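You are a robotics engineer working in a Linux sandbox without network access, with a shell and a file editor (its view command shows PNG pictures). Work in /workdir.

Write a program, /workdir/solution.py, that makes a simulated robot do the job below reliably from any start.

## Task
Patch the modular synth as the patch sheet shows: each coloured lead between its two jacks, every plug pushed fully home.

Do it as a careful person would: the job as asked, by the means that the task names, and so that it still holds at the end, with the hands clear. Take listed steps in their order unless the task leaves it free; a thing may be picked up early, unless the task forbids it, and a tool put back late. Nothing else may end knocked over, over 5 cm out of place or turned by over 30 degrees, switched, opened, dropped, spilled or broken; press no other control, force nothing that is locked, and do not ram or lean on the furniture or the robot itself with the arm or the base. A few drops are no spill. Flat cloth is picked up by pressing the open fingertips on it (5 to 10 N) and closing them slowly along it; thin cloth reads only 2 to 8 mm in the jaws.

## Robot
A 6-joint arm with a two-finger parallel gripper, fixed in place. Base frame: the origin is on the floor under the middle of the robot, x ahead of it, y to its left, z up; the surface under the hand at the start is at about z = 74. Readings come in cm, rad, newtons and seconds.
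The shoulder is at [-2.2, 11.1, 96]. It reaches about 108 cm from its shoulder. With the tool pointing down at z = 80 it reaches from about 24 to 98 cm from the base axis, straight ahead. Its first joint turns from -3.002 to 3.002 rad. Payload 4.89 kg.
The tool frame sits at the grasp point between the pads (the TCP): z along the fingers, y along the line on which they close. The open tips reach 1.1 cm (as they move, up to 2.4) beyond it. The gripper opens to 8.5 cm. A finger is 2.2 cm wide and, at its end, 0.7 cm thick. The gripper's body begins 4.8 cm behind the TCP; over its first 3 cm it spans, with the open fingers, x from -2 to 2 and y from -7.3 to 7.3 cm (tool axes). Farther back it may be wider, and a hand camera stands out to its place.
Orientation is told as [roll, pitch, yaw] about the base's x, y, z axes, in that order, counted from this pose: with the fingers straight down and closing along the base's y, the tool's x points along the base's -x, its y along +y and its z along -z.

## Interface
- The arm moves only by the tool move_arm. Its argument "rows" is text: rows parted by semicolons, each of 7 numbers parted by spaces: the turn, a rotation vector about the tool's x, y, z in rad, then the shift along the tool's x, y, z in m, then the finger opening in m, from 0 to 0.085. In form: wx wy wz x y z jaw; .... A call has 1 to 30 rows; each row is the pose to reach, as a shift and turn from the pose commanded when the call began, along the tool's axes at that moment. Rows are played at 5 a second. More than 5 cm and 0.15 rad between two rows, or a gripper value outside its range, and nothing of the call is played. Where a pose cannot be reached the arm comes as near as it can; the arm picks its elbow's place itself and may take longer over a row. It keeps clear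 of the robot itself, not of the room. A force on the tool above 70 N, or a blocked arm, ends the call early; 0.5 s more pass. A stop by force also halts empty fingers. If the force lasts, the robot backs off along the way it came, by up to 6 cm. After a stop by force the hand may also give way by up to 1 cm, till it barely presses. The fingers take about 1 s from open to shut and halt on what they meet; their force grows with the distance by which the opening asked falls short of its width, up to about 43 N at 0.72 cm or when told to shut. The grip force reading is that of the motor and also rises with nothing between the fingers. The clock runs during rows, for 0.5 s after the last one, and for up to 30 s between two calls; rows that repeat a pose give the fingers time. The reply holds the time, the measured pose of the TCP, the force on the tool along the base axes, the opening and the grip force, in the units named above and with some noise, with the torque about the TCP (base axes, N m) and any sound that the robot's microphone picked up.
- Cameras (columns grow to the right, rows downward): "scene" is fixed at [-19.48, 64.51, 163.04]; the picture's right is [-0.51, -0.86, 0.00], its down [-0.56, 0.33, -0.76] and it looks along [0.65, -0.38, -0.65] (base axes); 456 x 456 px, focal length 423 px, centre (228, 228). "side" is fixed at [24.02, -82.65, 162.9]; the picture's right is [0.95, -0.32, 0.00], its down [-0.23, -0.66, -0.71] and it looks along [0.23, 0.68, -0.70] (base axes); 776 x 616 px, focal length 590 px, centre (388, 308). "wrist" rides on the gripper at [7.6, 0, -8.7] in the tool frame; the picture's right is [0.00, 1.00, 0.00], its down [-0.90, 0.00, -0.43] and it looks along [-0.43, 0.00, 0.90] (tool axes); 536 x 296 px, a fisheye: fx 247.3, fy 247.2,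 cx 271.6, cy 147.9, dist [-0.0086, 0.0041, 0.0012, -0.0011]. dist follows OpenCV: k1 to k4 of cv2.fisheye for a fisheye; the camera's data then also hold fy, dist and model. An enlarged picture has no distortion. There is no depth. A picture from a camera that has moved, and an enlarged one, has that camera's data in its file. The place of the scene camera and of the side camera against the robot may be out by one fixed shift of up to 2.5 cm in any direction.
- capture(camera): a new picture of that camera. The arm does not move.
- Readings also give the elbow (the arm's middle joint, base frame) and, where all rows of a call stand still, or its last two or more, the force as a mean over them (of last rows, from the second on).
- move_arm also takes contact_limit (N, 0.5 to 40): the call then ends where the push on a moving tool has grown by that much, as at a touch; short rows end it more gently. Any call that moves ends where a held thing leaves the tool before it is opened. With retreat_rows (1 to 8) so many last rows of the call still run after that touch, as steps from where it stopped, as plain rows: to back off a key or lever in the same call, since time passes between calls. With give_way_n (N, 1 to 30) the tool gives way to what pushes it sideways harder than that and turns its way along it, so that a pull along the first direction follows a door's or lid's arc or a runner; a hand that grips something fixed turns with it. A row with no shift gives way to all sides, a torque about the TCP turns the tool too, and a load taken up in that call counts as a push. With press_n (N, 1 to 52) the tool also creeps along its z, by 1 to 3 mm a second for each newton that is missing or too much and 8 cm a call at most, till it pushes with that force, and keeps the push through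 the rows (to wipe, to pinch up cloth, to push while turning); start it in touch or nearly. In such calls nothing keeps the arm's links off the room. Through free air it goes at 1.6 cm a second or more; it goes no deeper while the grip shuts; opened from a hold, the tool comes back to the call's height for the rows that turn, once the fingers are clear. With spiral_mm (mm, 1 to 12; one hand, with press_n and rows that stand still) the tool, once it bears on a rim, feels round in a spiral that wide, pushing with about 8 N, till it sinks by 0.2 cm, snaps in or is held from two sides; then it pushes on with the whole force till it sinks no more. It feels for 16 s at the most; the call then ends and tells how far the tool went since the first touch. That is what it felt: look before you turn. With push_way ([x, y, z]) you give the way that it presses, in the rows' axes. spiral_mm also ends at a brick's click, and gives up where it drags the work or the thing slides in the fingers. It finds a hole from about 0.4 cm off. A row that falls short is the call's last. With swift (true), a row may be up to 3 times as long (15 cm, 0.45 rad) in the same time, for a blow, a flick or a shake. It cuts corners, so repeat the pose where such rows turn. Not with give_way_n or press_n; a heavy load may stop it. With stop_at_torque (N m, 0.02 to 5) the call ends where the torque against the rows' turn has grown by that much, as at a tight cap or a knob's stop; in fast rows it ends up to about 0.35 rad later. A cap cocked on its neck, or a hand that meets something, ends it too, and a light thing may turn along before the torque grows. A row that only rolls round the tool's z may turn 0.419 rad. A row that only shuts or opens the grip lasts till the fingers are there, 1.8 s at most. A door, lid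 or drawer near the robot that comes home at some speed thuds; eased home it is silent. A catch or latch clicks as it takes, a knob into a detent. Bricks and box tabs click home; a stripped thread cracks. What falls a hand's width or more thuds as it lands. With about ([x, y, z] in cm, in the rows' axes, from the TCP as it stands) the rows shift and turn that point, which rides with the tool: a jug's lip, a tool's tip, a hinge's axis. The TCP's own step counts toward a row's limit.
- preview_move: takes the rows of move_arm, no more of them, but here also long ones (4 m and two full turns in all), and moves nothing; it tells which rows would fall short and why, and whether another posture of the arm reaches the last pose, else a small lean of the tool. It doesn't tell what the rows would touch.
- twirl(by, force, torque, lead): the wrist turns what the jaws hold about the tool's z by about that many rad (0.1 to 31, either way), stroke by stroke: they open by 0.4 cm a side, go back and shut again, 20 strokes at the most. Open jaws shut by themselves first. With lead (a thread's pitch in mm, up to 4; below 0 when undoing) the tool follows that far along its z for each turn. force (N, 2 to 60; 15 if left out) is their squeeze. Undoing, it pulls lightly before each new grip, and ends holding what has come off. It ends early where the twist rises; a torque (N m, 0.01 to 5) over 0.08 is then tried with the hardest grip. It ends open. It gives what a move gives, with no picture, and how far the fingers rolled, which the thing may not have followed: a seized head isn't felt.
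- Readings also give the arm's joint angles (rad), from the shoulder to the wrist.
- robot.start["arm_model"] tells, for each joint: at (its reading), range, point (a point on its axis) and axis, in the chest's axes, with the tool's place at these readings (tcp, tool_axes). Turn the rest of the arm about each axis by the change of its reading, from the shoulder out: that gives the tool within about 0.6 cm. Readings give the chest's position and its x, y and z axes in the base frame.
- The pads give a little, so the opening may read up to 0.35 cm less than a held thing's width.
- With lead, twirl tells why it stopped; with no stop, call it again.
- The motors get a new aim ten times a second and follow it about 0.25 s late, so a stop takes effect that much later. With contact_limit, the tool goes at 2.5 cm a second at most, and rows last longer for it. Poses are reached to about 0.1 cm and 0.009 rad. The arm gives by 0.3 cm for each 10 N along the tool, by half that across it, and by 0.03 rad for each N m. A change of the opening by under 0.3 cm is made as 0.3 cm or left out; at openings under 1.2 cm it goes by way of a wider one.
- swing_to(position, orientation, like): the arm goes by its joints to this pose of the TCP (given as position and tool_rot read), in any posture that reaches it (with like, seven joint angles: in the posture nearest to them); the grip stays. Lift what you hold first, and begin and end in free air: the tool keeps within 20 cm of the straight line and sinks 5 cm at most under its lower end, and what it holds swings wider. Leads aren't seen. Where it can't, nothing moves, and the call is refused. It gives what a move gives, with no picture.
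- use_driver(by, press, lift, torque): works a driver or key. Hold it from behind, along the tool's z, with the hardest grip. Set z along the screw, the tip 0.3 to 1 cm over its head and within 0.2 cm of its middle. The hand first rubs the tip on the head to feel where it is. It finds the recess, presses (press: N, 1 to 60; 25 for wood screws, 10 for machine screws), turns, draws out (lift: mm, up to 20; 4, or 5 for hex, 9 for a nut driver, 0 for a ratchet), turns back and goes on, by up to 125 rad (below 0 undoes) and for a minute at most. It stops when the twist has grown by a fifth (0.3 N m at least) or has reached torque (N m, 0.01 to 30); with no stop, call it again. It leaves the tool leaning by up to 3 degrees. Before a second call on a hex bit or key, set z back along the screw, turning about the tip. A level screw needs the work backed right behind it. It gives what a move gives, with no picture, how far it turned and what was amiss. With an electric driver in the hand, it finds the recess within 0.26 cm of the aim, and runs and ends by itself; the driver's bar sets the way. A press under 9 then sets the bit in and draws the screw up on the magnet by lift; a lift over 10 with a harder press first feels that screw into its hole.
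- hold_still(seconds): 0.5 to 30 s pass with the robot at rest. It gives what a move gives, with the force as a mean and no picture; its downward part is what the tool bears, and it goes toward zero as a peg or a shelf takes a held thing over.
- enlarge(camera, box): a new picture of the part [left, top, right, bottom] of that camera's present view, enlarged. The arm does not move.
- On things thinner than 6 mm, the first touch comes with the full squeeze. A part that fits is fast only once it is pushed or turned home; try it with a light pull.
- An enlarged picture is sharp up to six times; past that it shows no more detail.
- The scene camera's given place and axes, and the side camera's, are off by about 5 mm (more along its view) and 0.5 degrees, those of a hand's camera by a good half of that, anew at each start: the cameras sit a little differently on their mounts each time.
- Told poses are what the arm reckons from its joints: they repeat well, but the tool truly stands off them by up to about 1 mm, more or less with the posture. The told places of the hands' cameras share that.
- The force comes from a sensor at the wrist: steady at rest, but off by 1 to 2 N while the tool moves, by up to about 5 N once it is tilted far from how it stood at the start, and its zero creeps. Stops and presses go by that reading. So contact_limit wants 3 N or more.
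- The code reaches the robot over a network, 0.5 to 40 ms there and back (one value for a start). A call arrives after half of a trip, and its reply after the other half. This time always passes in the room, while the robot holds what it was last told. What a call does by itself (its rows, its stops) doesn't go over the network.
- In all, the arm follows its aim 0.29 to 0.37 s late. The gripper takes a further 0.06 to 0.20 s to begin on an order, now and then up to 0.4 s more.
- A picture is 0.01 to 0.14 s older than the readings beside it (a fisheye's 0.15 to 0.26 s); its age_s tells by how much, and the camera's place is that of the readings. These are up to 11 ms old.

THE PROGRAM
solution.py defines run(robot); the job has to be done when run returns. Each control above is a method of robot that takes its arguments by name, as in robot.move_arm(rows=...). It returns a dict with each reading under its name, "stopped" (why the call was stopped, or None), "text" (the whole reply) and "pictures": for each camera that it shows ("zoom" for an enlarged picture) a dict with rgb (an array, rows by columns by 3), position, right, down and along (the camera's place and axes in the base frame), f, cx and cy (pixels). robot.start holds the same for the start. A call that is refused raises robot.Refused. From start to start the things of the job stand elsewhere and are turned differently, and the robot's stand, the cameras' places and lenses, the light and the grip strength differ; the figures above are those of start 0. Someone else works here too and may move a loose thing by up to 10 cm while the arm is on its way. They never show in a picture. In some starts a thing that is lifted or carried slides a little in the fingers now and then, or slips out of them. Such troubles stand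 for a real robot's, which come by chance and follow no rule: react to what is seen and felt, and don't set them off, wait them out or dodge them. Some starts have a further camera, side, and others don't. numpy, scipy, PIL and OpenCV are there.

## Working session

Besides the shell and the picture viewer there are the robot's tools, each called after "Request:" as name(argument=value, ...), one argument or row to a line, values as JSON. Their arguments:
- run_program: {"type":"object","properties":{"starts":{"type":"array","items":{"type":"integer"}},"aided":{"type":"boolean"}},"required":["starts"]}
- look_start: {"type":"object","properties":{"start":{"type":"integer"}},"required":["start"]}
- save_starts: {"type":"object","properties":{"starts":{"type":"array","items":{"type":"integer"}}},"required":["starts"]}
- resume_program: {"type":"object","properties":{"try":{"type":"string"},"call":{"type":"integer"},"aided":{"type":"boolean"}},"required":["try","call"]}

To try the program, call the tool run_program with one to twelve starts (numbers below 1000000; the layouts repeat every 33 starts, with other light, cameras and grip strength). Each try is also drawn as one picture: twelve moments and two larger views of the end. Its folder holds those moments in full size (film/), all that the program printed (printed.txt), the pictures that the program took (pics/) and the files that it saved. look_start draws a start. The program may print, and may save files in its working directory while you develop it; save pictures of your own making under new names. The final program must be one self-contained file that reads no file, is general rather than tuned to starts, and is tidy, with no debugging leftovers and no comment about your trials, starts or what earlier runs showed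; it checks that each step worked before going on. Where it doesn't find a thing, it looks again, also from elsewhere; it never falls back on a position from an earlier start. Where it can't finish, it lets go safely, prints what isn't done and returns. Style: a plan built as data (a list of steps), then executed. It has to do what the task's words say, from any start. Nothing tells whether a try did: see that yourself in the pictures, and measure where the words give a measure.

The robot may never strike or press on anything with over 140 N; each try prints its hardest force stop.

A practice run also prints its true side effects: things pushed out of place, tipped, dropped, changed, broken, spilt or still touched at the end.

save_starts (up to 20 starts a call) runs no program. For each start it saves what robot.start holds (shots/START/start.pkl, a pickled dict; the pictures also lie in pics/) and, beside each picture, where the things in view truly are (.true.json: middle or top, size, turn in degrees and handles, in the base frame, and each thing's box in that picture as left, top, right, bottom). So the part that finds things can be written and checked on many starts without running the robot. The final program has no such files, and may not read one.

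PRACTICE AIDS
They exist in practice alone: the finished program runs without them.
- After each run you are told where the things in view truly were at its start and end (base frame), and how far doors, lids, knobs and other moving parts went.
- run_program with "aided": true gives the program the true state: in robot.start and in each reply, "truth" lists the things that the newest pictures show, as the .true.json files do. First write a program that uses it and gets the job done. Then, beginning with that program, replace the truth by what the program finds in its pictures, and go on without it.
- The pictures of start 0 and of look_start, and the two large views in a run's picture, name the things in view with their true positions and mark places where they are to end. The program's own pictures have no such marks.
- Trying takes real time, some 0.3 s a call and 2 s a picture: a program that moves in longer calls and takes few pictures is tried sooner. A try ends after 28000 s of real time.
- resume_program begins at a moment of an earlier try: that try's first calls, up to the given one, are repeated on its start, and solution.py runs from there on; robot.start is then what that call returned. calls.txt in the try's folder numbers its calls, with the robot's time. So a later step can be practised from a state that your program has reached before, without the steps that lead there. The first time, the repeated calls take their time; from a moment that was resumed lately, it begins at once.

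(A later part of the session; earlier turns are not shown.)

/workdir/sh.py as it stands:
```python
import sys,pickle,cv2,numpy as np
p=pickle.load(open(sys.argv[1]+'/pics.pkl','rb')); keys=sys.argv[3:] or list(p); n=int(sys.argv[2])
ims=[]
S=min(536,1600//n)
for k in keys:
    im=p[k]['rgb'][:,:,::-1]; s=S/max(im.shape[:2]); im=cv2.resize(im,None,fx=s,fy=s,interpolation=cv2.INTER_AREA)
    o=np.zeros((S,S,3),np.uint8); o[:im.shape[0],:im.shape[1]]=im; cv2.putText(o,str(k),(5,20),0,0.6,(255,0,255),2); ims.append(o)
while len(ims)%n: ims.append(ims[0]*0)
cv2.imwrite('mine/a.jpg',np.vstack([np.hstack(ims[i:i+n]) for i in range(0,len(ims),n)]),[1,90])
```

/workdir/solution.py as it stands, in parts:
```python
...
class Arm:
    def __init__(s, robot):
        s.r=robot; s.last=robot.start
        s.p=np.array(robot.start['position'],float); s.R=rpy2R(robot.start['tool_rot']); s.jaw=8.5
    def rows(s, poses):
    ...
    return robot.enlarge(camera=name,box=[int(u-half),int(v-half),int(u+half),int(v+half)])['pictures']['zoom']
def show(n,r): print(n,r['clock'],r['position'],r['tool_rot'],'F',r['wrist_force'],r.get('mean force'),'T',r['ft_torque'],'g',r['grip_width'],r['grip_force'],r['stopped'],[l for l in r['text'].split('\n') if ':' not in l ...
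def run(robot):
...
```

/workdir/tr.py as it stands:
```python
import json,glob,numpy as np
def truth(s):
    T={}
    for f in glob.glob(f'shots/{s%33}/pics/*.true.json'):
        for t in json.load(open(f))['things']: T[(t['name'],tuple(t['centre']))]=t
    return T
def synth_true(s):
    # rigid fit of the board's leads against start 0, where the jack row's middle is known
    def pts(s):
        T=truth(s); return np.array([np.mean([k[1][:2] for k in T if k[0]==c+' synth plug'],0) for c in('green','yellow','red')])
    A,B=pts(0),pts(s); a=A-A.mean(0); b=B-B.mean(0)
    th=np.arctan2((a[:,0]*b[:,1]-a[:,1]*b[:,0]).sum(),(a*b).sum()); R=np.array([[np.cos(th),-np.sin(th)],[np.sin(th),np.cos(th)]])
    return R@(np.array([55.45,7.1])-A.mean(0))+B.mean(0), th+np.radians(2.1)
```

View /workdir/mine/a.jpg

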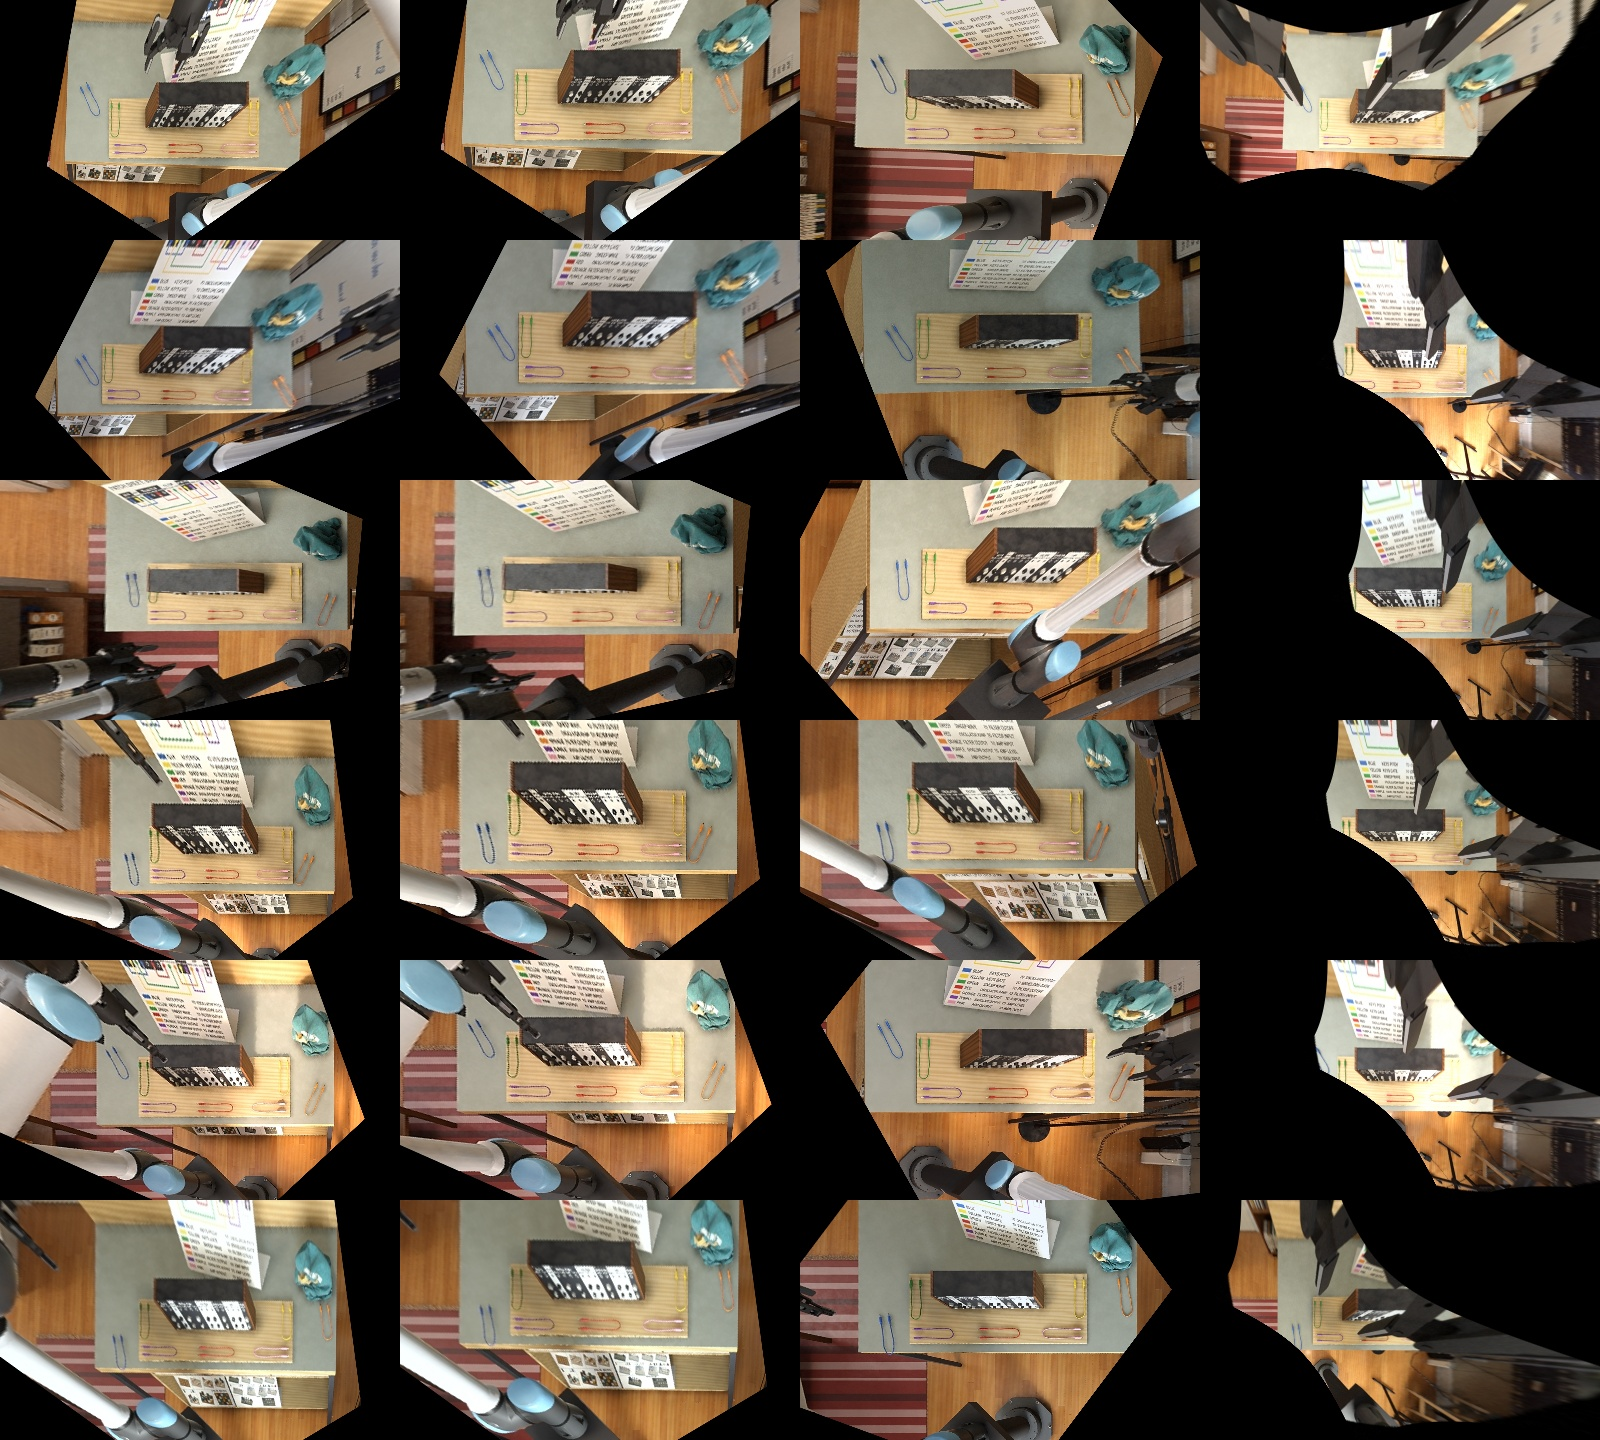

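```bash
cd /workdir; mkdir -p src; cat > src/a_geom.py <<'E'
import numpy as np
import cv2
from scipy import ndimage
from scipy.optimize import least_squares
from scipy.spatial.transform import Rotation

UP = np.array([0.0, 0.0, 1.0])
TOOL_DOWN = np.diag([-1.0, 1.0, -1.0])
TABLE_Z = 74.0
SYNTH_TOP_Z = 88.0
TOP_LENGTH, TOP_DEPTH = 43.0, 10.0
JACKS, JACK_PITCH, JACK_BELOW_TOP = 16, 2.6, 3.3


def unit(v):
    v = np.asarray(v, float)
    return v / np.linalg.norm(v, axis=-1, keepdims=True)


def heading(angle):
    return np.array([np.cos(angle), np.sin(angle), 0.0])


def bearing(v):
    return np.arctan2(v[1], v[0])


def wrap(angle):
    return (angle + np.pi) % (2 * np.pi) - np.pi


def tool_axes(yaw, lean=0.0):
    """Fingers down, camera trailing the heading yaw; lean tips the fingers forward along it."""
    return Rotation.from_euler("yz", [-lean, yaw]).as_matrix() @ TOOL_DOWN


class View:
    """A picture with its camera, optionally corrected by a mounting error (shift, turn)."""

    def __init__(self, picture, mount=None):
        self.picture = picture
        self.rgb = picture["rgb"]
        self.position = np.array(picture["position"], float)
        self.axes = np.column_stack([picture["right"], picture["down"], picture["along"]])
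        if mount is not None:
            self.position = self.position + self.axes @ mount[:3]
            self.axes = self.axes @ Rotation.from_rotvec(mount[3:]).as_matrix()
        self.focal = np.array([picture["f"], picture.get("fy", picture["f"])])
        self.centre = np.array([picture["cx"], picture["cy"]]) - 0.5
        self.dist = picture["dist"] if picture.get("model") == "fisheye" else None

    def project(self, points):
        q = (np.asarray(points, float) - self.position) @ self.axes
        if self.dist is None:
            return self.centre + self.focal * q[..., :2] / np.maximum(q[..., 2:], 1e-3)
        radius = np.hypot(q[..., :1], q[..., 1:2]) + 1e-9
        angle = np.arctan2(radius, q[..., 2:])
        bent = angle * (1 + sum(k * angle ** (2 * i + 2) for i, k in enumerate(self.dist)))
        return self.centre + self.focal * bent * q[..., :2] / radius

    def ray(self, pixels):
        xy = (np.asarray(pixels, float) - self.centre) / self.focal
        return unit(np.concatenate([xy, np.ones_like(xy[..., :1])], -1)) @ self.axes.T

    def sample(self, points, image=None):
        """The picture's values at a grid of points in space, and where it shows them."""
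        image = self.rgb if image is None else image
        uv = self.project(points).astype(np.float32)
        height, width = image.shape[:2]
        seen = (uv[..., 0] >= 0) & (uv[..., 0] <= width - 1) & (uv[..., 1] >= 0) & (uv[..., 1] <= height - 1)
        return cv2.remap(image, uv[..., 0], uv[..., 1], cv2.INTER_LINEAR, borderMode=cv2.BORDER_REPLICATE), seen


def grid(origin, across, down, width, height, step):
    """Points on a plane, as an image whose columns run along `across` and rows along `down`."""
    columns, rows = np.meshgrid(np.arange(0, width, step), np.arange(0, height, step))
    return np.asarray(origin, float) + columns[..., None] * np.asarray(across) + rows[..., None] * np.asarray(down)


class Panel:
    """The synth's front: the middle of the jack row and the way into the jacks."""

    def __init__(self, middle, yaw, pitch=JACK_PITCH):
        self.middle, self.yaw, self.pitch = np.array(middle, float), yaw, pitch
        self.inward = heading(yaw)
        self.right = heading(yaw - np.pi / 2)

    def point(self, right, out, up=0.0):
        return self.middle + right * self.right - out * self.inward + up * UP

    def local(self, points):
        offset = np.asarray(points) - self.middle
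        return np.stack([offset @ self.right, -offset @ self.inward, offset[..., 2]], -1)

    def offset(self, jack):
        return (jack - (JACKS - 1) / 2) * self.pitch

    def jack(self, jack):
        return self.point(self.offset(jack), 0.0)
E
cat > src/b_synth.py <<'E'


def synth_candidates(views, count=4):
    """Rough panel poses, best first, from the synth's dark top against the bright bench."""
    points = grid([-60, -120, SYNTH_TOP_Z], [1, 0, 0], [0, 1, 0], 190, 240, 1.0)
    total, weight = np.zeros(points.shape[:2]), np.zeros(points.shape[:2])
    for view in views:
        smooth = cv2.GaussianBlur(view.rgb, (0, 0), 1.0).astype(np.float32)
        rgb, seen = view.sample(points, smooth)
        value = rgb.max(-1)
        colourful = (value - rgb.min(-1)) / (value + 20)
        bright = np.percentile(smooth.max(-1), 75)
        total += seen * np.clip((0.75 - value / bright) * 6, 0, 1) * np.clip((0.4 - colourful) * 6, 0, 1)
        weight += seen
    reach = np.hypot(points[..., 0], points[..., 1])
    dark = np.where(weight > 0, total / np.maximum(weight, 1), 0.4).astype(np.float32)
    x, y = np.meshgrid(np.arange(-32, 33), np.arange(-32, 33))
    yaws = np.radians(np.arange(0, 180, 2))
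    scores = []
    for yaw in yaws:
        depth, length = np.abs(x * np.cos(yaw) + y * np.sin(yaw)), np.abs(y * np.cos(yaw) - x * np.sin(yaw))
        outside = np.maximum(depth - TOP_DEPTH / 2, length - TOP_LENGTH / 2)
        top, rim = np.clip(0.5 - outside, 0, 1), np.clip(outside, 0, 1) * np.clip(6 - outside, 0, 1)
        score = cv2.filter2D(dark, -1, (top / top.sum() - rim / rim.sum()).astype(np.float32))
        scores.append(np.where((reach > 40) & (reach < 105), score, -1))
    best, best_yaw = np.max(scores, 0), np.argmax(scores, 0)
    panels = []
    for _ in range(count):
        cell = np.unravel_index(best.argmax(), best.shape)
        centre, yaw = points[cell], yaws[best_yaw[cell]]
        if heading(yaw) @ centre < 0:
            yaw -= np.pi
        panels.append(Panel(centre - heading(yaw) * TOP_DEPTH / 2 - JACK_BELOW_TOP * UP, yaw))
        panels[-1].score = best[cell]
        best[np.linalg.norm(points - centre, axis=-1) < 15] = -1
    return panels
E
cat > c2.py <<'E'
import pickle
exec(open('src/a_geom.py').read());exec(open('src/b_synth.py').read()); from tr import *
for s in range(36):
    d=pickle.load(open(f'shots/{s}/start.pkl','rb')); J,th=synth_true(s); T=Panel([*J,84.7],th); o=''
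    for ks in (['scene'],['scene','side']):
        C=synth_candidates([View(d['pictures'][k]) for k in ks])
        o+='  | %s %5.1f  s %.2f %.2f'%(np.round(T.local(C[0].middle)[:2],1),np.degrees(wrap(C[0].yaw-th)),C[0].score,C[1].score)
    print(s,np.round(J),o)
E
python3 c2.py
```

```text
0 [55.  7.]   | [ 1.4 -3.5]  -0.1  s 0.78 0.56  | [ 0.5 -2.5]   1.9  s 0.67 0.40
1 [52. 47.]   | [ 3.7 -1.3]   0.5  s 0.76 0.53  | [ 2.3 -1.2]   0.5  s 0.76 0.48
2 [56.  7.]   | [-1.9 -0.1]   0.1  s 0.84 0.47  | [-0.9 -1.1]   0.1  s 0.73 0.50
3 [56.  7.]   | [ 1.1 -2.1]   0.1  s 0.76 0.51  | [-1.9 -2.1]   0.1  s 0.72 0.47
4 [52. 48.]   | [-2.7 -2.5]   1.4  s 0.79 0.43  | [-0.6 -1.7]   1.4  s 0.71 0.46
5 [59. 48.]   | [-2.  -3.1]   1.0  s 0.82 0.45  | [-1.3 -2.4]   1.0  s 0.74 0.57
6 [52. 34.]   | [-3.6  0.1]   1.0  s 0.94 0.54  | [-2.7 -0.6]   3.0  s 0.64 0.46
7 [49. 45.]   | [2.8 0.8]   9.0  s 0.57 0.49  | [-2.5 -1.9]  -3.0  s 0.46 0.40
8 [42. 44.]   | [ 0.6 -2.7]  -0.7  s 0.66 0.49  | [-0.1 -3.4]  -0.7  s 0.68 0.46
9 [49. 37.]   | [-1.6 -2.7]  -1.0  s 0.80 0.44  | [-1.4 -2.7]   1.0  s 0.81 0.44
10 [53. 35.]   | [-2.2 -1.4]   0.2  s 0.83 0.52  | [-2.1  0. ]   0.2  s 0.83 0.58
11 [53. 41.]   | [-1.7 -5. ]  -0.6  s 0.76 0.43  | [ 0.4 -0. ]  -0.6  s 0.54 0.53
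12 [45. 34.]   | [ 1.7 -1.4]   0.1  s 0.73 0.42  | [ 0.3 -1.5]   0.1  s 0.77 0.53
13 [41. 44.]   | [ 1.7 -1.3]   0.8  s 0.74 0.39  | [ 2.4 -2. ]   0.8  s 0.76 0.47
14 [49. 38.]   | [-1.4 -2.6]   0.2  s 0.65 0.58  | [-0.5 -1.9]   2.2  s 0.65 0.50
15 [45. 41.]   | [-1.4 -2. ]   1.1  s 0.79 0.58  | [-0.1 -2. ]  -0.9  s 0.67 0.45
16 [60. 48.]   | [ 1.9 -3.3]  -0.7  s 0.82 0.43  | [ 1.9 -3.3]  -0.7  s 0.80 0.49
17 [52. 48.]   | [ 2.7 -3.3]  -1.0  s 0.60 0.43  | [-1.4 -3.3]   1.0  s 0.67 0.49
18 [49. 37.]   | [-1.4 -2.7]   1.0  s 0.68 0.51  | [ 1.9 -2. ]  -1.0  s 0.70 0.39
19 [45. 41.]   | [-0.7 -2.7]   1.1  s 0.78 0.65  | [ 1.4 -2. ]   1.1  s 0.78 0.51
20 [45. 48.]   | [ 1.3 -1.9]  -1.0  s 0.79 0.47  | [-0.6 -1.2]   1.0  s 0.73 0.43
21 [56. 37.]   | [-0.8 -0.5]   1.0  s 0.89 0.52  | [ 0.1 -1.2]   3.0  s 0.66 0.43
22 [46. 41.]   | [ 2.8 -3.5]  -0.0  s 0.78 0.49  | [ 2.1 -2.8]  -0.0  s 0.70 0.54
23 [52. 34.]   | [-0.8 -2.7]   1.0  s 0.79 0.59  | [-0.8 -2.7]   1.0  s 0.78 0.46
24 [56. 44.]   | [-0.8 -2. ]   1.3  s 0.82 0.54  | [-1.5 -2.7]   1.3  s 0.80 0.59
25 [56. 37.]   | [-0.9 -5.4]  -1.1  s 0.78 0.51  | [-0.  -4.7]   0.9  s 0.57 0.33
26 [52. 55.]   | [ 0.6 -1.1]  -1.0  s 0.79 0.41  | [ 0.1 -0.4]   1.0  s 0.80 0.48
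27 [49. 44.]   | [-1.4 -1.3]   1.1  s 0.91 0.51  | [ 0.7 -0.6]   1.1  s 0.82 0.47
28 [42. 52.]   | [ 0.7 -3.3]  -1.0  s 0.75 0.45  | [ 2.1 -3.3]  -1.0  s 0.75 0.43
29 [60. 48.]   | [-2.6 -2.5]   0.6  s 0.81 0.45  | [-1.8 -1.8]   0.6  s 0.74 0.46
30 [52. 55.]   | [-0.8 -1.1]  -1.0  s 0.91 0.65  | [ 0.6 -1.1]  -1.0  s 0.82 0.64
31 [57. 46.]   | [ 4.6 -1.5]   4.2  s 0.69 0.51  | [ 3.7 -2.2]   2.2  s 0.62 0.40
32 [56. 45.]   | [-0.6 -0.5]   3.0  s 0.47 0.44  | [-0.6 -1.9]   3.0  s 0.44 0.39
33 [55.  7.]   | [-1.5 -1.6]   1.9  s 0.73 0.61  | [-0.7 -0.6]  -0.1  s 0.71 0.45
34 [52. 47.]   | [ 18.2 -23.6] -71.5  s 0.59 0.56  | [-4.3 -1.8]  -1.5  s 0.47 0.39
35 [56.  7.]   | [ 1.1 -1.1]   0.1  s 0.83 0.42  | [ 1.1 -0.1]   0.1  s 0.83 0.43
```

```bash
cd /workdir; sed -i '/\.score = /d' src/b_synth.py; cat >> src/b_synth.py <<'E'


def jack_spots(view, panel, step, span=8.0):
    """Pixels where the view shows a ring round a dark hole, with their match scores."""
    half = JACKS * panel.pitch / 2 + span
    points = grid(panel.point(-half, 0, span), panel.right, -UP, 2 * half, 2 * span, step)
    grey = cv2.cvtColor(view.rgb, cv2.COLOR_RGB2GRAY).astype(np.float32)
    front, seen = view.sample(points, cv2.GaussianBlur(grey, (0, 0), 0.7))
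    size = int(0.5 / step)
    radius = np.hypot(*np.meshgrid(*[np.arange(-size, size + 1) * step] * 2))
    ring = np.clip((radius - 0.21) / (2 * step) + 0.5, 0, 1).astype(np.float32)
    disc = (radius < 0.44).astype(np.float32)
    kernel = disc * (ring - (ring * disc).sum() / disc.sum())
    mean = cv2.filter2D(front, -1, disc / disc.sum())
    spread = np.sqrt(np.maximum(cv2.filter2D(front ** 2, -1, disc / disc.sum()) - mean ** 2, 0) + 9)
    match = cv2.filter2D(front, -1, kernel) / (spread * np.sqrt(disc.sum() * (kernel ** 2).sum()))
    match *= ndimage.minimum_filter(seen, 2 * size + 1, mode="constant")
    spots, scores = [], []
    for row, column in np.argwhere((match > 0.72) & (match == ndimage.maximum_filter(match, size))):
        patch = match[row - 1:row + 2, column - 1:column + 2]
        dx = (patch[1, 2] - patch[1, 0]) / (2 * (2 * patch[1, 1] - patch[1, 0] - patch[1, 2]) + 1e-9)
        dy = (patch[2, 1] - patch[0, 1]) / (2 * (2 * patch[1, 1] - patch[0, 1] - patch[2, 1]) + 1e-9)
        spots.append(points[row, column] + step * (dx * panel.right - dy * UP))
        scores.append(patch[1, 1])
    return np.reshape(spots, (-1, 3)), np.array(scores)


def fit_panel(sightings, panel, mount, free_mount=False):
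    """Least squares over (picture, jack numbers, pixels); gives the panel, the mount and the rms miss."""
    def unpack(x):
        return Panel(x[:3], x[3], panel.pitch), (x[4:] if free_mount else mount)

    def misses(x):
        trial, trial_mount = unpack(x)
        parts = []
        for picture, jacks, pixels in sightings:
            view = View(picture, trial_mount)
            places = np.array([trial.jack(jack) for jack in jacks])
            reach = np.linalg.norm(places - view.position, axis=1, keepdims=True)
            parts.append(((view.project(places) - pixels) / view.focal * reach).ravel())
        return np.concatenate(parts)

    def residuals(x):
        prior = x[4:] / np.repeat([0.3, 0.006], 3) * 0.03 if free_mount else []
        return np.concatenate([misses(x), prior])

    first = np.concatenate([panel.middle, [panel.yaw], mount if free_mount else []])
    best = least_squares(residuals, first, loss="soft_l1", f_scale=0.05, x_scale="jac").x
    return *unpack(best), np.sqrt(np.mean(misses(best) ** 2))


def find_jack_row(view, panel):
    """The panel from one view of the whole row of jacks, or None."""
    spots, _ = jack_spots(view, panel, 0.07)
    flat = panel.local(spots)[:, [0, 2]]
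    best = []
    for first in flat:
        for last in flat[flat[:, 0] > first[0] + 0.7 * (JACKS - 1) * panel.pitch]:
            along = unit(last - first)
            in_line = np.abs((flat - first) @ [-along[1], along[0]]) < 0.2
            row = np.flatnonzero(in_line & (flat[:, 0] >= first[0]) & (flat[:, 0] <= last[0]))
            row = row[np.argsort(flat[row, 0])]
            gaps = np.diff(flat[row, 0])
            steps = np.round(gaps / np.median(gaps))
            even = np.abs(gaps / np.median(gaps) - steps).max() < 0.35 and steps.min() >= 1
            if even and steps.sum() == JACKS - 1 and len(row) > max(len(best), 0.7 * JACKS):
                best, jacks = row, np.concatenate([[0], np.cumsum(steps)])
    if len(best) == 0:
        return None
    found, _, miss = fit_panel([(view.picture, jacks, view.project(spots[best]))], panel, None)
    return found if miss < 0.08 and abs(found.middle[2] - panel.middle[2]) < 4 else None


def sight_jacks(view, panel, tolerance):
    """(picture, jack numbers, pixels) for the jacks that the view shows near their expected places."""
    spots, _ = jack_spots(view, panel, 0.03, span=1.6)
    local = panel.local(spots)
    jacks = np.round(local[:, 0] / panel.pitch + (JACKS - 1) / 2)
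    good = (np.hypot(local[:, 0] - panel.offset(jacks), local[:, 2]) < tolerance) & (jacks >= 0) & (jacks < JACKS)
    return view.picture, jacks[good], view.project(spots[good])
E
cat > src/e_hand.py <<'E'


CAMERA_PLACE = np.array([7.65, 0.0, -8.7])
CAMERA_LOOK = np.array([-0.43, 0.0, 0.903])
SHOULDER_AXIS = np.array([6.0, 0.0, 0.0])
OPEN = 8.5


class Trouble(Exception):
    """A step did not work out."""


class Hand:
    """Moves the gripper by position, heading and lean, and looks through its camera."""

    def __init__(self, robot):
        self.robot = robot
        self.mount = np.zeros(6)
        self.jaw = OPEN
        self.note(robot.start)

    def note(self, reply):
        self.reply = reply
        self.position = np.array(reply["position"], float)
        self.axes = Rotation.from_euler("xyz", reply["tool_rot"]).as_matrix() @ TOOL_DOWN
        self.yaw = bearing(self.axes[:, 1]) - np.pi / 2
        self.lean = np.arcsin(np.clip(-self.axes[2, 0], -1, 1))
        self.force = np.array(reply.get("mean force", reply["wrist_force"]), float)
        self.width = reply["grip_width"]
        return reply["stopped"]

    def play(self, poses, **options):
        """Run through (position, yaw, lean) poses; tells why the arm stopped early, if it did."""
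        for first in range(0, len(poses), 30):
            rows = []
            for position, yaw, lean in poses[first:first + 30]:
                turn = Rotation.from_matrix(self.axes.T @ tool_axes(yaw, lean)).as_rotvec()
                rows.append([*turn, *((position - self.position) @ self.axes / 100), self.jaw / 100])
            stopped = self.send(rows, **options)
            if stopped:
                return stopped
        return None

    def send(self, rows, **options):
        text = "; ".join(" ".join(f"{value:.6f}" for value in row) for row in rows)
        return self.note(self.robot.move_arm(rows=text, **options))

    def route(self, goals, step, turn):
        """Poses along straight legs through the goals, turning the way that the wrist's range allows."""
        poses = [(self.position, self.yaw, self.lean)]
        for position, yaw, lean in goals:
            position = np.asarray(position, float)
            start, start_yaw, start_lean = poses[-1]
            swing = bearing(position - SHOULDER_AXIS) - bearing(start - SHOULDER_AXIS)
            change = swing + wrist_turn(position, yaw) - wrist_turn(start, start_yaw)
            count = int(np.ceil(max(np.linalg.norm(position - start) / step,
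                                    np.hypot(change, lean - start_lean) / turn, 1e-6)))
            for part in np.arange(1, count + 1) / count:
                poses.append((start + part * (position - start), start_yaw + part * change,
                              start_lean + part * (lean - start_lean)))
        return poses[1:]

    def through(self, goals, step=4.0, turn=0.12, **options):
        poses = self.route(goals, step, turn)
        return self.play(poses + [poses[-1]] * 2, **options)

    def go(self, position, yaw=None, lean=None, **options):
        return self.through([(position, self.yaw if yaw is None else yaw, self.lean if lean is None else lean)],
                            **options)

    def set_jaw(self, opening):
        self.jaw = opening
        return self.send([[0, 0, 0, 0, 0, 0, opening / 100]] * 3)

    def aim_camera(self, target, distance, yaw, lean):
        """The pose from which the camera looks straight at the target."""
        axes = tool_axes(yaw, lean)
        return target - axes @ (CAMERA_PLACE + distance * CAMERA_LOOK), yaw, lean

    def look(self):
        return View(self.robot.capture(camera="wrist")["pictures"]["wrist"], self.mount)

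    def zoom(self, points):
        """An enlarged picture that holds the points."""
        lens = dict(self.robot.start["pictures"]["wrist"])
        start_axes = Rotation.from_euler("xyz", self.robot.start["tool_rot"]).as_matrix() @ TOOL_DOWN
        in_tool = (np.asarray(points) - self.position) @ self.axes
        pixels = View(lens, self.mount).project(self.robot.start["position"] + in_tool @ start_axes.T)
        size = lens["rgb"].shape[1::-1]
        low = np.clip(pixels.min(0), 0, np.subtract(size, 30))
        high = np.clip(pixels.max(0), low + 30, size)
        box = [int(round(value)) for value in (*low, *high)]
        return View(self.robot.enlarge(camera="wrist", box=box)["pictures"]["zoom"], self.mount)


def wrist_turn(position, yaw):
    """How far the hand is turned away from the arm's own direction."""
    return wrap(yaw - bearing(position - SHOULDER_AXIS))
E
cat > t2.py <<'E'
import pickle
def run(robot):
    hand=Hand(robot); pics={}
    views=[View(p) for k,p in robot.start['pictures'].items() if k!='wrist']
    panel=synth_candidates(views)[0]
    hand.go(hand.position*[1,1,0]+[0,0,112])
    hand.through([hand.aim_camera(panel.middle,36,panel.yaw,np.radians(30))])
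    v=hand.zoom([panel.point(r,0,u) for r in(-27,0,27) for u in (-6,6)]); pics['row']=v.picture
    p=find_jack_row(v,panel); print(panel.middle,panel.yaw,None if p is None else (p.middle,p.yaw))
    pics['row']['panel']=(panel.middle,panel.yaw)
    if p is not None:
        panel=p; S=[]
        for i,(r,dist,dy,lean) in enumerate([(0,22,0,35),(-12,20,45,15),(12,20,-45,15),(14,17,0,0),(0,17,0,0),(-14,17,0,0)]):
            hand.through([hand.aim_camera(panel.point(r,0),dist,panel.yaw+np.radians(dy),np.radians(lean))])
            v=hand.zoom([panel.point(r+a,0,u) for a in(-7.5,7.5) for u in (-1,1)]); pics['j%d'%i]=v.picture
            v.picture['panel']=(panel.middle,panel.yaw); v.picture['tcp']=(hand.position,hand.axes)
            S.append(sight_jacks(v,panel,1.0)); print(i,S[-1][1],np.round((v.position-hand.position)@hand.axes,2), np.round(panel.local(hand.position),1))
        panel,hand.mount,miss=fit_panel(S,panel,hand.mount,True); print(panel.middle,panel.yaw,hand.mount,miss)
        hand.jaw=1.0
        hand.through([(panel.point(0,12,18),panel.yaw,0)]); hand.set_jaw(1.0)
        pics['fing']=robot.enlarge(camera='wrist',box=[230,150,314,234])['pictures']['zoom']; pics['fing']['tcp']=(hand.position,hand.axes); pics['fing']['mount']=hand.mount
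        hand.jaw=8.5
        hand.through([(panel.point(0,5,26),panel.yaw,np.radians(50))])
        pics['sheetw']=hand.look().picture
        pics['sheet']=robot.enlarge(camera='wrist',box=[150,60,390,260])['pictures']['zoom']
        pics['sheet']['panel']=(panel.middle,panel.yaw)
        for i,r in enumerate((-45,0,45)):
            hand.through([(panel.point(r,5,30),panel.yaw,np.radians(-15))]); pics['sv%d'%i]=hand.look().picture
    pickle.dump(pics,open('pics.pkl','wb'))
E
cat src/*.py t2.py > solution.py
```

```text
(no output)
```

Request:
run_program(
  starts=[0,18,32],
)

```text
start 0: the program ran to its end; ended at 36 s after 27 calls; force stops 0; side effects: none; picture: runs/008_start0/film.png
truly, at the start (base frame, cm): blue synth lead middle [67.9, 59.9, 74.2]; blue synth plug middle [76.0, 66.5, 74.5], turned 72.0 degrees; blue synth plug middle [78.0, 62.8, 74.5], turned 28.0 degrees; yellow synth lead middle [59.1, -32.4, 75.1]; yellow synth plug middle [69.3, -29.9, 75.4], turned -34.0 degrees; yellow synth plug middle [69.4, -34.1, 75.4], turned -73.0 degrees; green synth lead middle [56.1, 46.6, 75.1]; green synth plug middle [66.3, 49.0, 75.4], turned 83.0 degrees; green synth plug middle [66.5, 44.8, 75.4], turned -55.0 degrees; red synth lead middle [43.5, 3.6, 75.1]; red synth plug middle [41.0, 13.8, 75.4], turned 163.0 degrees; red synth plug middle [45.2, 14.0, 75.4], turned 169.0 degrees; orange synth lead middle [60.6, -54.8, 74.2]; orange synth plug middle [68.9, -48.4, 74.5], turned -23.0 degrees; orange synth plug middle [70.7, -52.2, 74.5], turned -52.0 degrees; purple synth lead middle [42.3, 35.1, 75.1]
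truly, at the end (base frame, cm): blue synth lead middle [67.9, 59.9, 74.2]; blue synth plug middle [76.0, 66.5, 74.5], turned 72.0 degrees; blue synth plug middle [78.0, 62.8, 74.5], turned 28.0 degrees; yellow synth lead middle [59.1, -32.4, 75.1]; yellow synth plug middle [69.3, -29.9, 75.4], turned -34.0 degrees; yellow synth plug middle [69.4, -34.1, 75.4], turned -73.0 degrees; green synth lead middle [56.1, 46.6, 75.1]; green synth plug middle [66.3, 49.0, 75.4], turned 83.0 degrees; green synth plug middle [66.5, 44.8, 75.4], turned -55.0 degrees; red synth lead middle [43.5, 3.6, 75.1]; red synth plug middle [41.0, 13.8, 75.4], turned 163.0 degrees; red synth plug middle [45.2, 14.0, 75.4], turned 169.0 degrees; orange synth lead middle [60.6, -54.8, 74.2]; orange synth plug middle [68.9, -48.4, 74.5], turned -23.0 degrees; orange synth plug middle [70.7, -52.2, 74.5], turned -52.0 degrees; purple synth lead middle [42.3, 35.1, 75.1]
[58.01217975  6.65121763 84.7       ] 0.06981317007977318 (array([55.06565027,  7.05018338, 85.01007279]), np.float64(0.03454862923418293))
0 [ 5.  6.  7.  8.  9. 10.] [ 7.64 -0.   -8.74] [0.  7.9 8.1]
1 [0. 1. 2. 3. 4. 5.] [ 7.67  0.06 -8.68] [-9.7  2.4  8.8]
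2 [15. 14. 10. 11. 12. 13.] [ 7.64 -0.02 -8.7 ] [9.7 2.4 8.8]
3 [10. 11. 12. 13. 14. 15.] [ 7.66  0.03 -8.7 ] [14.  -0.3  6.6]
4 [ 5.  6.  7.  8.  9. 10.] [ 7.67  0.   -8.7 ] [-0.  -0.3  6.6]
5 [0. 1. 2. 3. 4. 5.] [ 7.67  0.   -8.71] [-14.   -0.3   6.7]
[55.25429546  6.95647431 84.5217838 ] 0.0365545962850701 [ 0.04095933 -0.19789373  0.18233986  0.00532512 -0.00433693 -0.0022794 ] 0.10771316405381016

start 18: the program crashed; ended at 19 s after 15 calls; force stops 0; side effects: none; picture: runs/008_start18/film.png
truly, at the start (base frame, cm): blue synth lead middle [18.7, 83.7, 74.2]; blue synth plug middle [19.5, 94.1, 74.5], turned 118.0 degrees; blue synth plug middle [23.6, 93.0, 74.5], turned 74.0 degrees; yellow synth lead middle [78.2, 11.0, 75.1]; yellow synth plug middle [84.0, 19.8, 75.4], turned 1.0 degrees; yellow synth plug middle [86.9, 16.8, 75.4], turned -32.0 degrees; green synth lead middle [22.2, 66.9, 75.1]; green synth plug middle [28.1, 75.6, 75.4], turned 126.0 degrees; green synth plug middle [31.1, 72.7, 75.4], turned -13.0 degrees; red synth lead middle [42.3, 26.7, 75.1]; red synth plug middle [33.5, 32.6, 75.4], turned -153.0 degrees; red synth plug middle [36.5, 35.5, 75.4], turned -148.0 degrees; orange synth lead middle [81.4, -8.4, 74.2]; orange synth plug middle [90.3, -2.9, 74.5], turned -28.0 degrees; orange synth plug middle [91.7, -6.8, 74.5], turned -58.0 degrees; purple synth lead middle [20.0, 49.1, 75.1]
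truly, at the end (base frame, cm): blue synth lead middle [18.7, 83.7, 74.2]; blue synth plug middle [19.5, 94.1, 74.5], turned 118.0 degrees; blue synth plug middle [23.6, 93.0, 74.5], turned 74.0 degrees; yellow synth lead middle [78.2, 11.0, 75.1]; yellow synth plug middle [86.9, 16.8, 75.4], turned -32.0 degrees; green synth lead middle [22.2, 66.9, 75.1]; green synth plug middle [28.1, 75.6, 75.4], turned 126.0 degrees; green synth plug middle [31.1, 72.7, 75.4], turned -13.0 degrees; red synth lead middle [42.3, 26.7, 75.1]; red synth plug middle [33.5, 32.6, 75.4], turned -153.0 degrees; red synth plug middle [36.5, 35.5, 75.4], turned -148.0 degrees; orange synth lead middle [81.4, -8.4, 74.2]; orange synth plug middle [90.3, -2.9, 74.5], turned -28.0 degrees; orange synth plug middle [91.7, -6.8, 74.5], turned -58.0 degrees; purple synth lead middle [20.0, 49.1, 75.1]; purple synth plug middle [11.2, 54.8, 75.4], turned 102.0 degrees
 6.7]
Traceback (most recent call last):
  File "solution.py", line 330, in run
    panel,hand.mount,miss=fit_panel(S,panel,hand.mount,True); print(panel.middle,panel.yaw,hand.mount,miss)
                          ~~~~~~~~~^^^^^^^^^^^^^^^^^^^^^^^^^
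  File "solution.py", line 182, in fit_panel
    best = least_squares(residuals, first, loss="soft_l1", f_scale=0.05, x_scale="jac").x
           ~~~~~~~~~~~~~^^^^^^^^^^^^^^^^^^^^^^^^^^^^^^^^^^^^^^^^^^^^^^^^^^^^^^^^^^^^^^^
  File "solution.py", line 179, in residuals
    return np.concatenate([misses(x), prior])
                           ~~~~~~^^^
  File "solution.py", line 173, in misses
    reach = np.linalg.norm(places - view.position, axis=1, keepdims=True)
                           ~~~~~~~^~~~~~~~~~~~~~~
ValueError: operands could not be broadcast together with shapes (0,) (3,)

start 32: the program crashed; ended at 19 s after 15 calls; force stops 0; side effects: none; picture: runs/008_start32/film.png
truly, at the start (base frame, cm): blue synth lead middle [10.6, 87.4, 74.2]; blue synth plug middle [16.8, 95.8, 74.5], turned 86.0 degrees; blue synth plug middle [19.6, 92.7, 74.5], turned 43.0 degrees; yellow synth lead middle [85.3, 18.1, 75.1]; yellow synth plug middle [91.0, 26.8, 75.4], turned 1.0 degrees; yellow synth plug middle [94.0, 23.9, 75.4], turned -32.0 degrees; green synth lead middle [29.3, 73.9, 75.1]; green synth plug middle [35.2, 82.7, 75.4], turned 126.0 degrees; green synth plug middle [38.1, 79.7, 75.4], turned -13.0 degrees; red synth lead middle [49.3, 33.8, 75.1]; red synth plug middle [40.6, 39.6, 75.4], turned -153.0 degrees; red synth plug middle [43.5, 42.6, 75.4], turned -148.0 degrees; orange synth lead middle [85.5, -0.4, 74.2]; orange synth plug middle [90.9, 8.6, 74.5], turned -1.0 degrees; orange synth plug middle [94.0, 5.8, 74.5], turned -30.0 degrees; purple synth lead middle [27.0, 56.1, 75.1]
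truly, at the end (base frame, cm): blue synth lead middle [10.6, 87.4, 74.2]; blue synth plug middle [16.8, 95.8, 74.5], turned 86.0 degrees; blue synth plug middle [19.6, 92.7, 74.5], turned 43.0 degrees; yellow synth lead middle [85.3, 18.1, 75.1]; yellow synth plug middle [91.0, 26.8, 75.4], turned 1.0 degrees; yellow synth plug middle [94.0, 23.9, 75.4], turned -32.0 degrees; green synth lead middle [29.3, 73.9, 75.1]; green synth plug middle [35.2, 82.7, 75.4], turned 126.0 degrees; green synth plug middle [38.1, 79.7, 75.4], turned -13.0 degrees; red synth lead middle [49.3, 33.8, 75.1]; red synth plug middle [40.6, 39.6, 75.4], turned -153.0 degrees; red synth plug middle [43.5, 42.6, 75.4], turned -148.0 degrees; orange synth lead middle [85.5, -0.4, 74.2]; orange synth plug middle [90.9, 8.6, 74.5], turned -1.0 degrees; orange synth plug middle [94.0, 5.8, 74.5], turned -30.0 degrees; purple synth lead middle [27.0, 56.1, 75.1]
 6.7]
Traceback (most recent call last):
  File "solution.py", line 330, in run
    panel,hand.mount,miss=fit_panel(S,panel,hand.mount,True); print(panel.middle,panel.yaw,hand.mount,miss)
                          ~~~~~~~~~^^^^^^^^^^^^^^^^^^^^^^^^^
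  File "solution.py", line 182, in fit_panel
    best = least_squares(residuals, first, loss="soft_l1", f_scale=0.05, x_scale="jac").x
           ~~~~~~~~~~~~~^^^^^^^^^^^^^^^^^^^^^^^^^^^^^^^^^^^^^^^^^^^^^^^^^^^^^^^^^^^^^^^
  File "solution.py", line 179, in residuals
    return np.concatenate([misses(x), prior])
                           ~~~~~~^^^
  File "solution.py", line 173, in misses
    reach = np.linalg.norm(places - view.position, axis=1, keepdims=True)
                           ~~~~~~~^~~~~~~~~~~~~~~
ValueError: operands could not be broadcast together with shapes (0,) (3,)
```

```bash
cd /workdir; head -8 runs/008_start18/printed.txt runs/008_start32/printed.txt; cat > c3.py <<'E'
import pickle,glob
for f in sorted(glob.glob('src/*.py')): exec(open(f).read())
p=pickle.load(open('runs/008_start0/pics.pkl','rb'))
panel=Panel([55.25,6.96,84.6],0.0365)
for k in ['row']+['j%d'%i for i in range(6)]:
    s,sc=jack_spots(View(p[k]),panel,0.03 if k!='row' else .07,1.6); l=panel.local(s); o=np.argsort(l[:,0]); print(k,np.round(l[o,0],2),np.round(l[o,2],2),np.round(sc[o],2))
ims=[cv2.imread(f) for s in (18,32) for f in sorted(glob.glob(f'runs/008_start{s}/pics/*zoom.png'))[:7:2]]
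cv2.imwrite('mine/a.jpg',np.vstack([np.hstack([cv2.resize(i,(400,400)) for i in ims[k:k+4]]) for k in (0,4)]))
E
python3 c3.py
```

```text
==> runs/008_start18/printed.txt <==
[51.403301   37.52670815 84.7       ] 0.767944870877505 (array([47.96115493, 37.38004689, 85.11348399]), np.float64(0.7751842482338868))
0 [ 5.  6.  7.  8.  9. 10.] [ 7.58  0.07 -8.63] [-0.1  7.9  8.1]
1 [5. 4. 2. 3. 1.] [ 7.54 -0.05 -8.66] [-9.6  2.3  8.8]
2 [] [ 7.61  0.06 -8.65] [9.7 2.3 8.9]
3 [] [ 7.56  0.05 -8.72] [14.  -0.3  6.7]
4 [10.  8.  9.  5.  6.  7.] [ 7.58  0.04 -8.7 ] [-0.  -0.4  6.6]
5 [ 5.  3.  4.  1.  2. -0.] [ 7.56  0.03 -8.7 ] [-14.   -0.3   6.7]
Traceback (most recent call last):

==> runs/008_start32/printed.txt <==
[56.65434697 46.28427587 84.7       ] 0.8377580409572782 (array([55.28396734, 43.93317566, 85.34970834]), np.float64(0.7868165404282149))
0 [ 5.  6.  7.  8.  9. 10.] [ 7.55 -0.   -8.64] [0.  7.9 8.1]
1 [4. 5.] [ 7.59 -0.07 -8.66] [-9.7  2.4  8.9]
2 [10. 11. 12.] [ 7.56  0.01 -8.65] [9.6 2.3 8.7]
3 [] [ 7.54 -0.01 -8.71] [14.  -0.4  6.6]
4 [] [ 7.55 -0.04 -8.71] [-0.  -0.4  6.7]
5 [] [ 7.53 -0.   -8.67] [-14.   -0.2   6.7]
Traceback (most recent call last):
row [-19.74 -17.11 -14.49 -11.87  -9.25  -6.63  -4.01  -1.39   1.23   3.84
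   6.46   9.07  11.68  14.3   16.91  19.52] [0.32 0.32 0.31 0.3  0.3  0.29 0.29 0.27 0.27 0.27 0.26 0.26 0.25 0.24
 0.24 0.24] [0.95 0.92 0.93 0.9  0.93 0.95 0.95 0.95 0.93 0.95 0.96 0.93 0.94 0.93
 0.92 0.94]
j0 [-6.57 -3.96 -1.36  1.25  3.86  6.46] [0.27 0.26 0.26 0.25 0.25 0.24] [0.98 0.97 0.98 0.98 0.99 0.98]
j1 [-19.48 -16.94 -14.36 -11.77  -9.19  -6.61] [0.42 0.42 0.41 0.4  0.4  0.39] [0.9  0.95 0.97 0.97 0.97 0.97]
j2 [ 6.51  9.07 11.64 14.2  16.74 19.29] [0.5  0.5  0.49 0.49 0.51 0.51] [0.97 0.97 0.97 0.96 0.97 0.94]
j3 [ 6.88  9.42 11.97 14.52 17.07 19.61] [0.62 0.6  0.58 0.56 0.56 0.56] [0.92 0.93 0.95 0.95 0.96 0.95]
j4 [-6.41 -3.86 -1.3   1.26  3.82  6.37] [0.59 0.57 0.54 0.52 0.51 0.51] [0.93 0.94 0.96 0.96 0.96 0.93]
j5 [-19.68 -17.12 -14.57 -12.01  -9.46  -6.91] [0.62 0.6  0.58 0.57 0.56 0.55] [0.94 0.95 0.96 0.94 0.92 0.89]
```

View /workdir/mine/a.jpg

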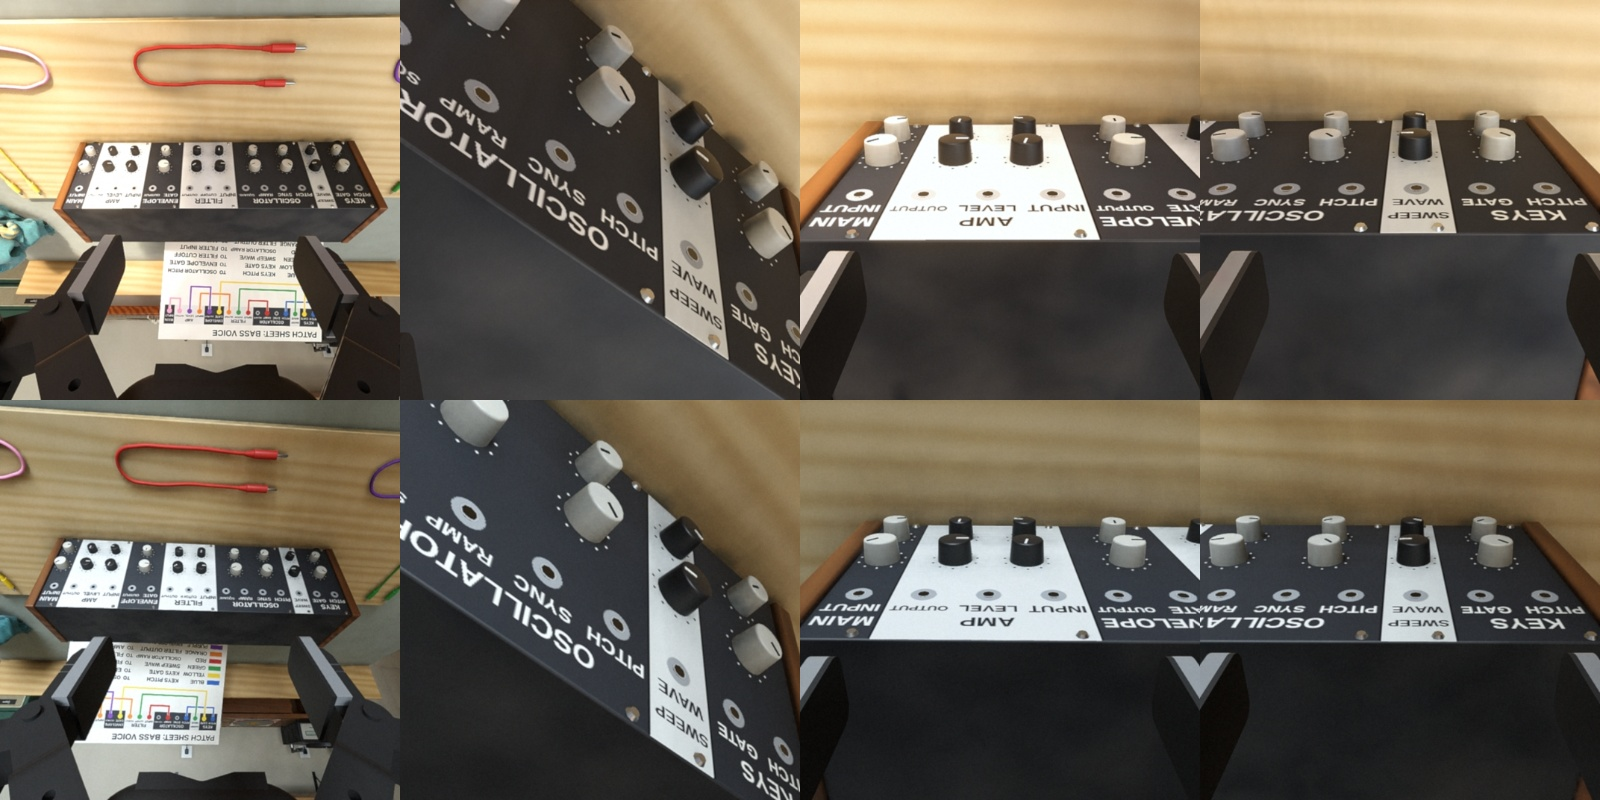

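```bash
cd /workdir; cat > c3.py <<'E'
import pickle,glob,json
for f in sorted(glob.glob('src/*.py')): exec(open(f).read())
from tr import *
def load(f):
    d=json.load(open(f.replace('.png','.json'))); d['rgb']=cv2.imread(f)[:,:,::-1].copy(); return d
for s in (0,18,32):
    P=[load(f) for f in sorted(glob.glob(f'runs/008_start{s}/pics/*zoom.png'))[:7]]
    J,th=synth_true(s); panel=Panel([*J,84.7],th,2.63)
    panel=find_jack_row(View(P[0]),panel)
    S=[sight_jacks(View(q),panel,1.2) for q in P]
    def mis(x):
        t=Panel(x[:3],x[3],x[10]); o=[]
        for pic,j,px in S:
            v=View(pic,x[4:10]); pl=np.array([t.jack(k) for k in j]); o.append((v.project(pl)-px)/v.focal*np.linalg.norm(pl-v.position,axis=1,keepdims=True))
        return o
    x=least_squares(lambda x:np.concatenate([np.vstack(mis(x)).ravel(),x[4:10]/np.repeat([.3,.006],3)*.03]),[*panel.middle,panel.yaw,0,0,0,0,0,0,2.63],x_scale='jac').x
    print(s,np.round(J,2),round(th,4),np.round(x,4)); print([ (len(m),np.round(m.mean(0),3).tolist(),np.round(m.std(0),3).tolist()) for m in mis(x)])
E
python3 c3.py; python3 sh.py runs/008_start0 3 fing sheet sheetw sv0 sv1 sv2
```

```text
0 [55.45  7.1 ] 0.0367 [ 5.54825e+01  6.97210e+00  8.47316e+01  3.67000e-02  4.47000e-02
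  7.00000e-03 -1.24100e-01 -6.00000e-04 -3.90000e-03 -2.10000e-03
  2.64740e+00]
[(16, [-0.0, -0.001], [0.005, 0.003]), (6, [-0.002, -0.013], [0.01, 0.002]), (6, [-0.01, 0.008], [0.014, 0.005]), (6, [-0.007, 0.017], [0.006, 0.005]), (6, [0.008, -0.006], [0.007, 0.004]), (6, [0.011, 0.007], [0.002, 0.006]), (6, [0.001, -0.011], [0.004, 0.002])]
18 [48.66 37.5 ] 0.7849 [ 4.86929e+01  3.75504e+01  8.44383e+01  7.85300e-01 -4.45600e-01
  1.29800e-01  3.99200e-01  1.03000e-02  2.80000e-03 -2.30000e-03
  2.64890e+00]
[(17, [-0.003, -0.001], [0.185, 0.225]), (6, [-0.026, -0.012], [0.03, 0.025]), (5, [0.012, 0.015], [0.009, 0.015]), (5, [-0.002, 0.012], [0.022, 0.049]), (6, [0.005, -0.01], [0.013, 0.016]), (6, [0.018, -0.008], [0.015, 0.022]), (6, [0.001, 0.019], [0.016, 0.018])]
32 [55.71 44.55] 0.7849 [ 5.59077e+01  4.45605e+01  8.47072e+01  7.85300e-01  5.64000e-02
  2.55000e-02  4.50500e-01  1.00000e-03 -2.60000e-03  1.10000e-03
  2.64880e+00]
[(16, [-0.001, 0.001], [0.01, 0.004]), (6, [-0.024, -0.002], [0.001, 0.001]), (6, [0.007, -0.0], [0.003, 0.003]), (6, [0.001, -0.004], [0.008, 0.006]), (6, [0.01, -0.001], [0.028, 0.014]), (6, [-0.01, 0.002], [0.002, 0.003]), (6, [0.017, 0.003], [0.005, 0.003])]
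```

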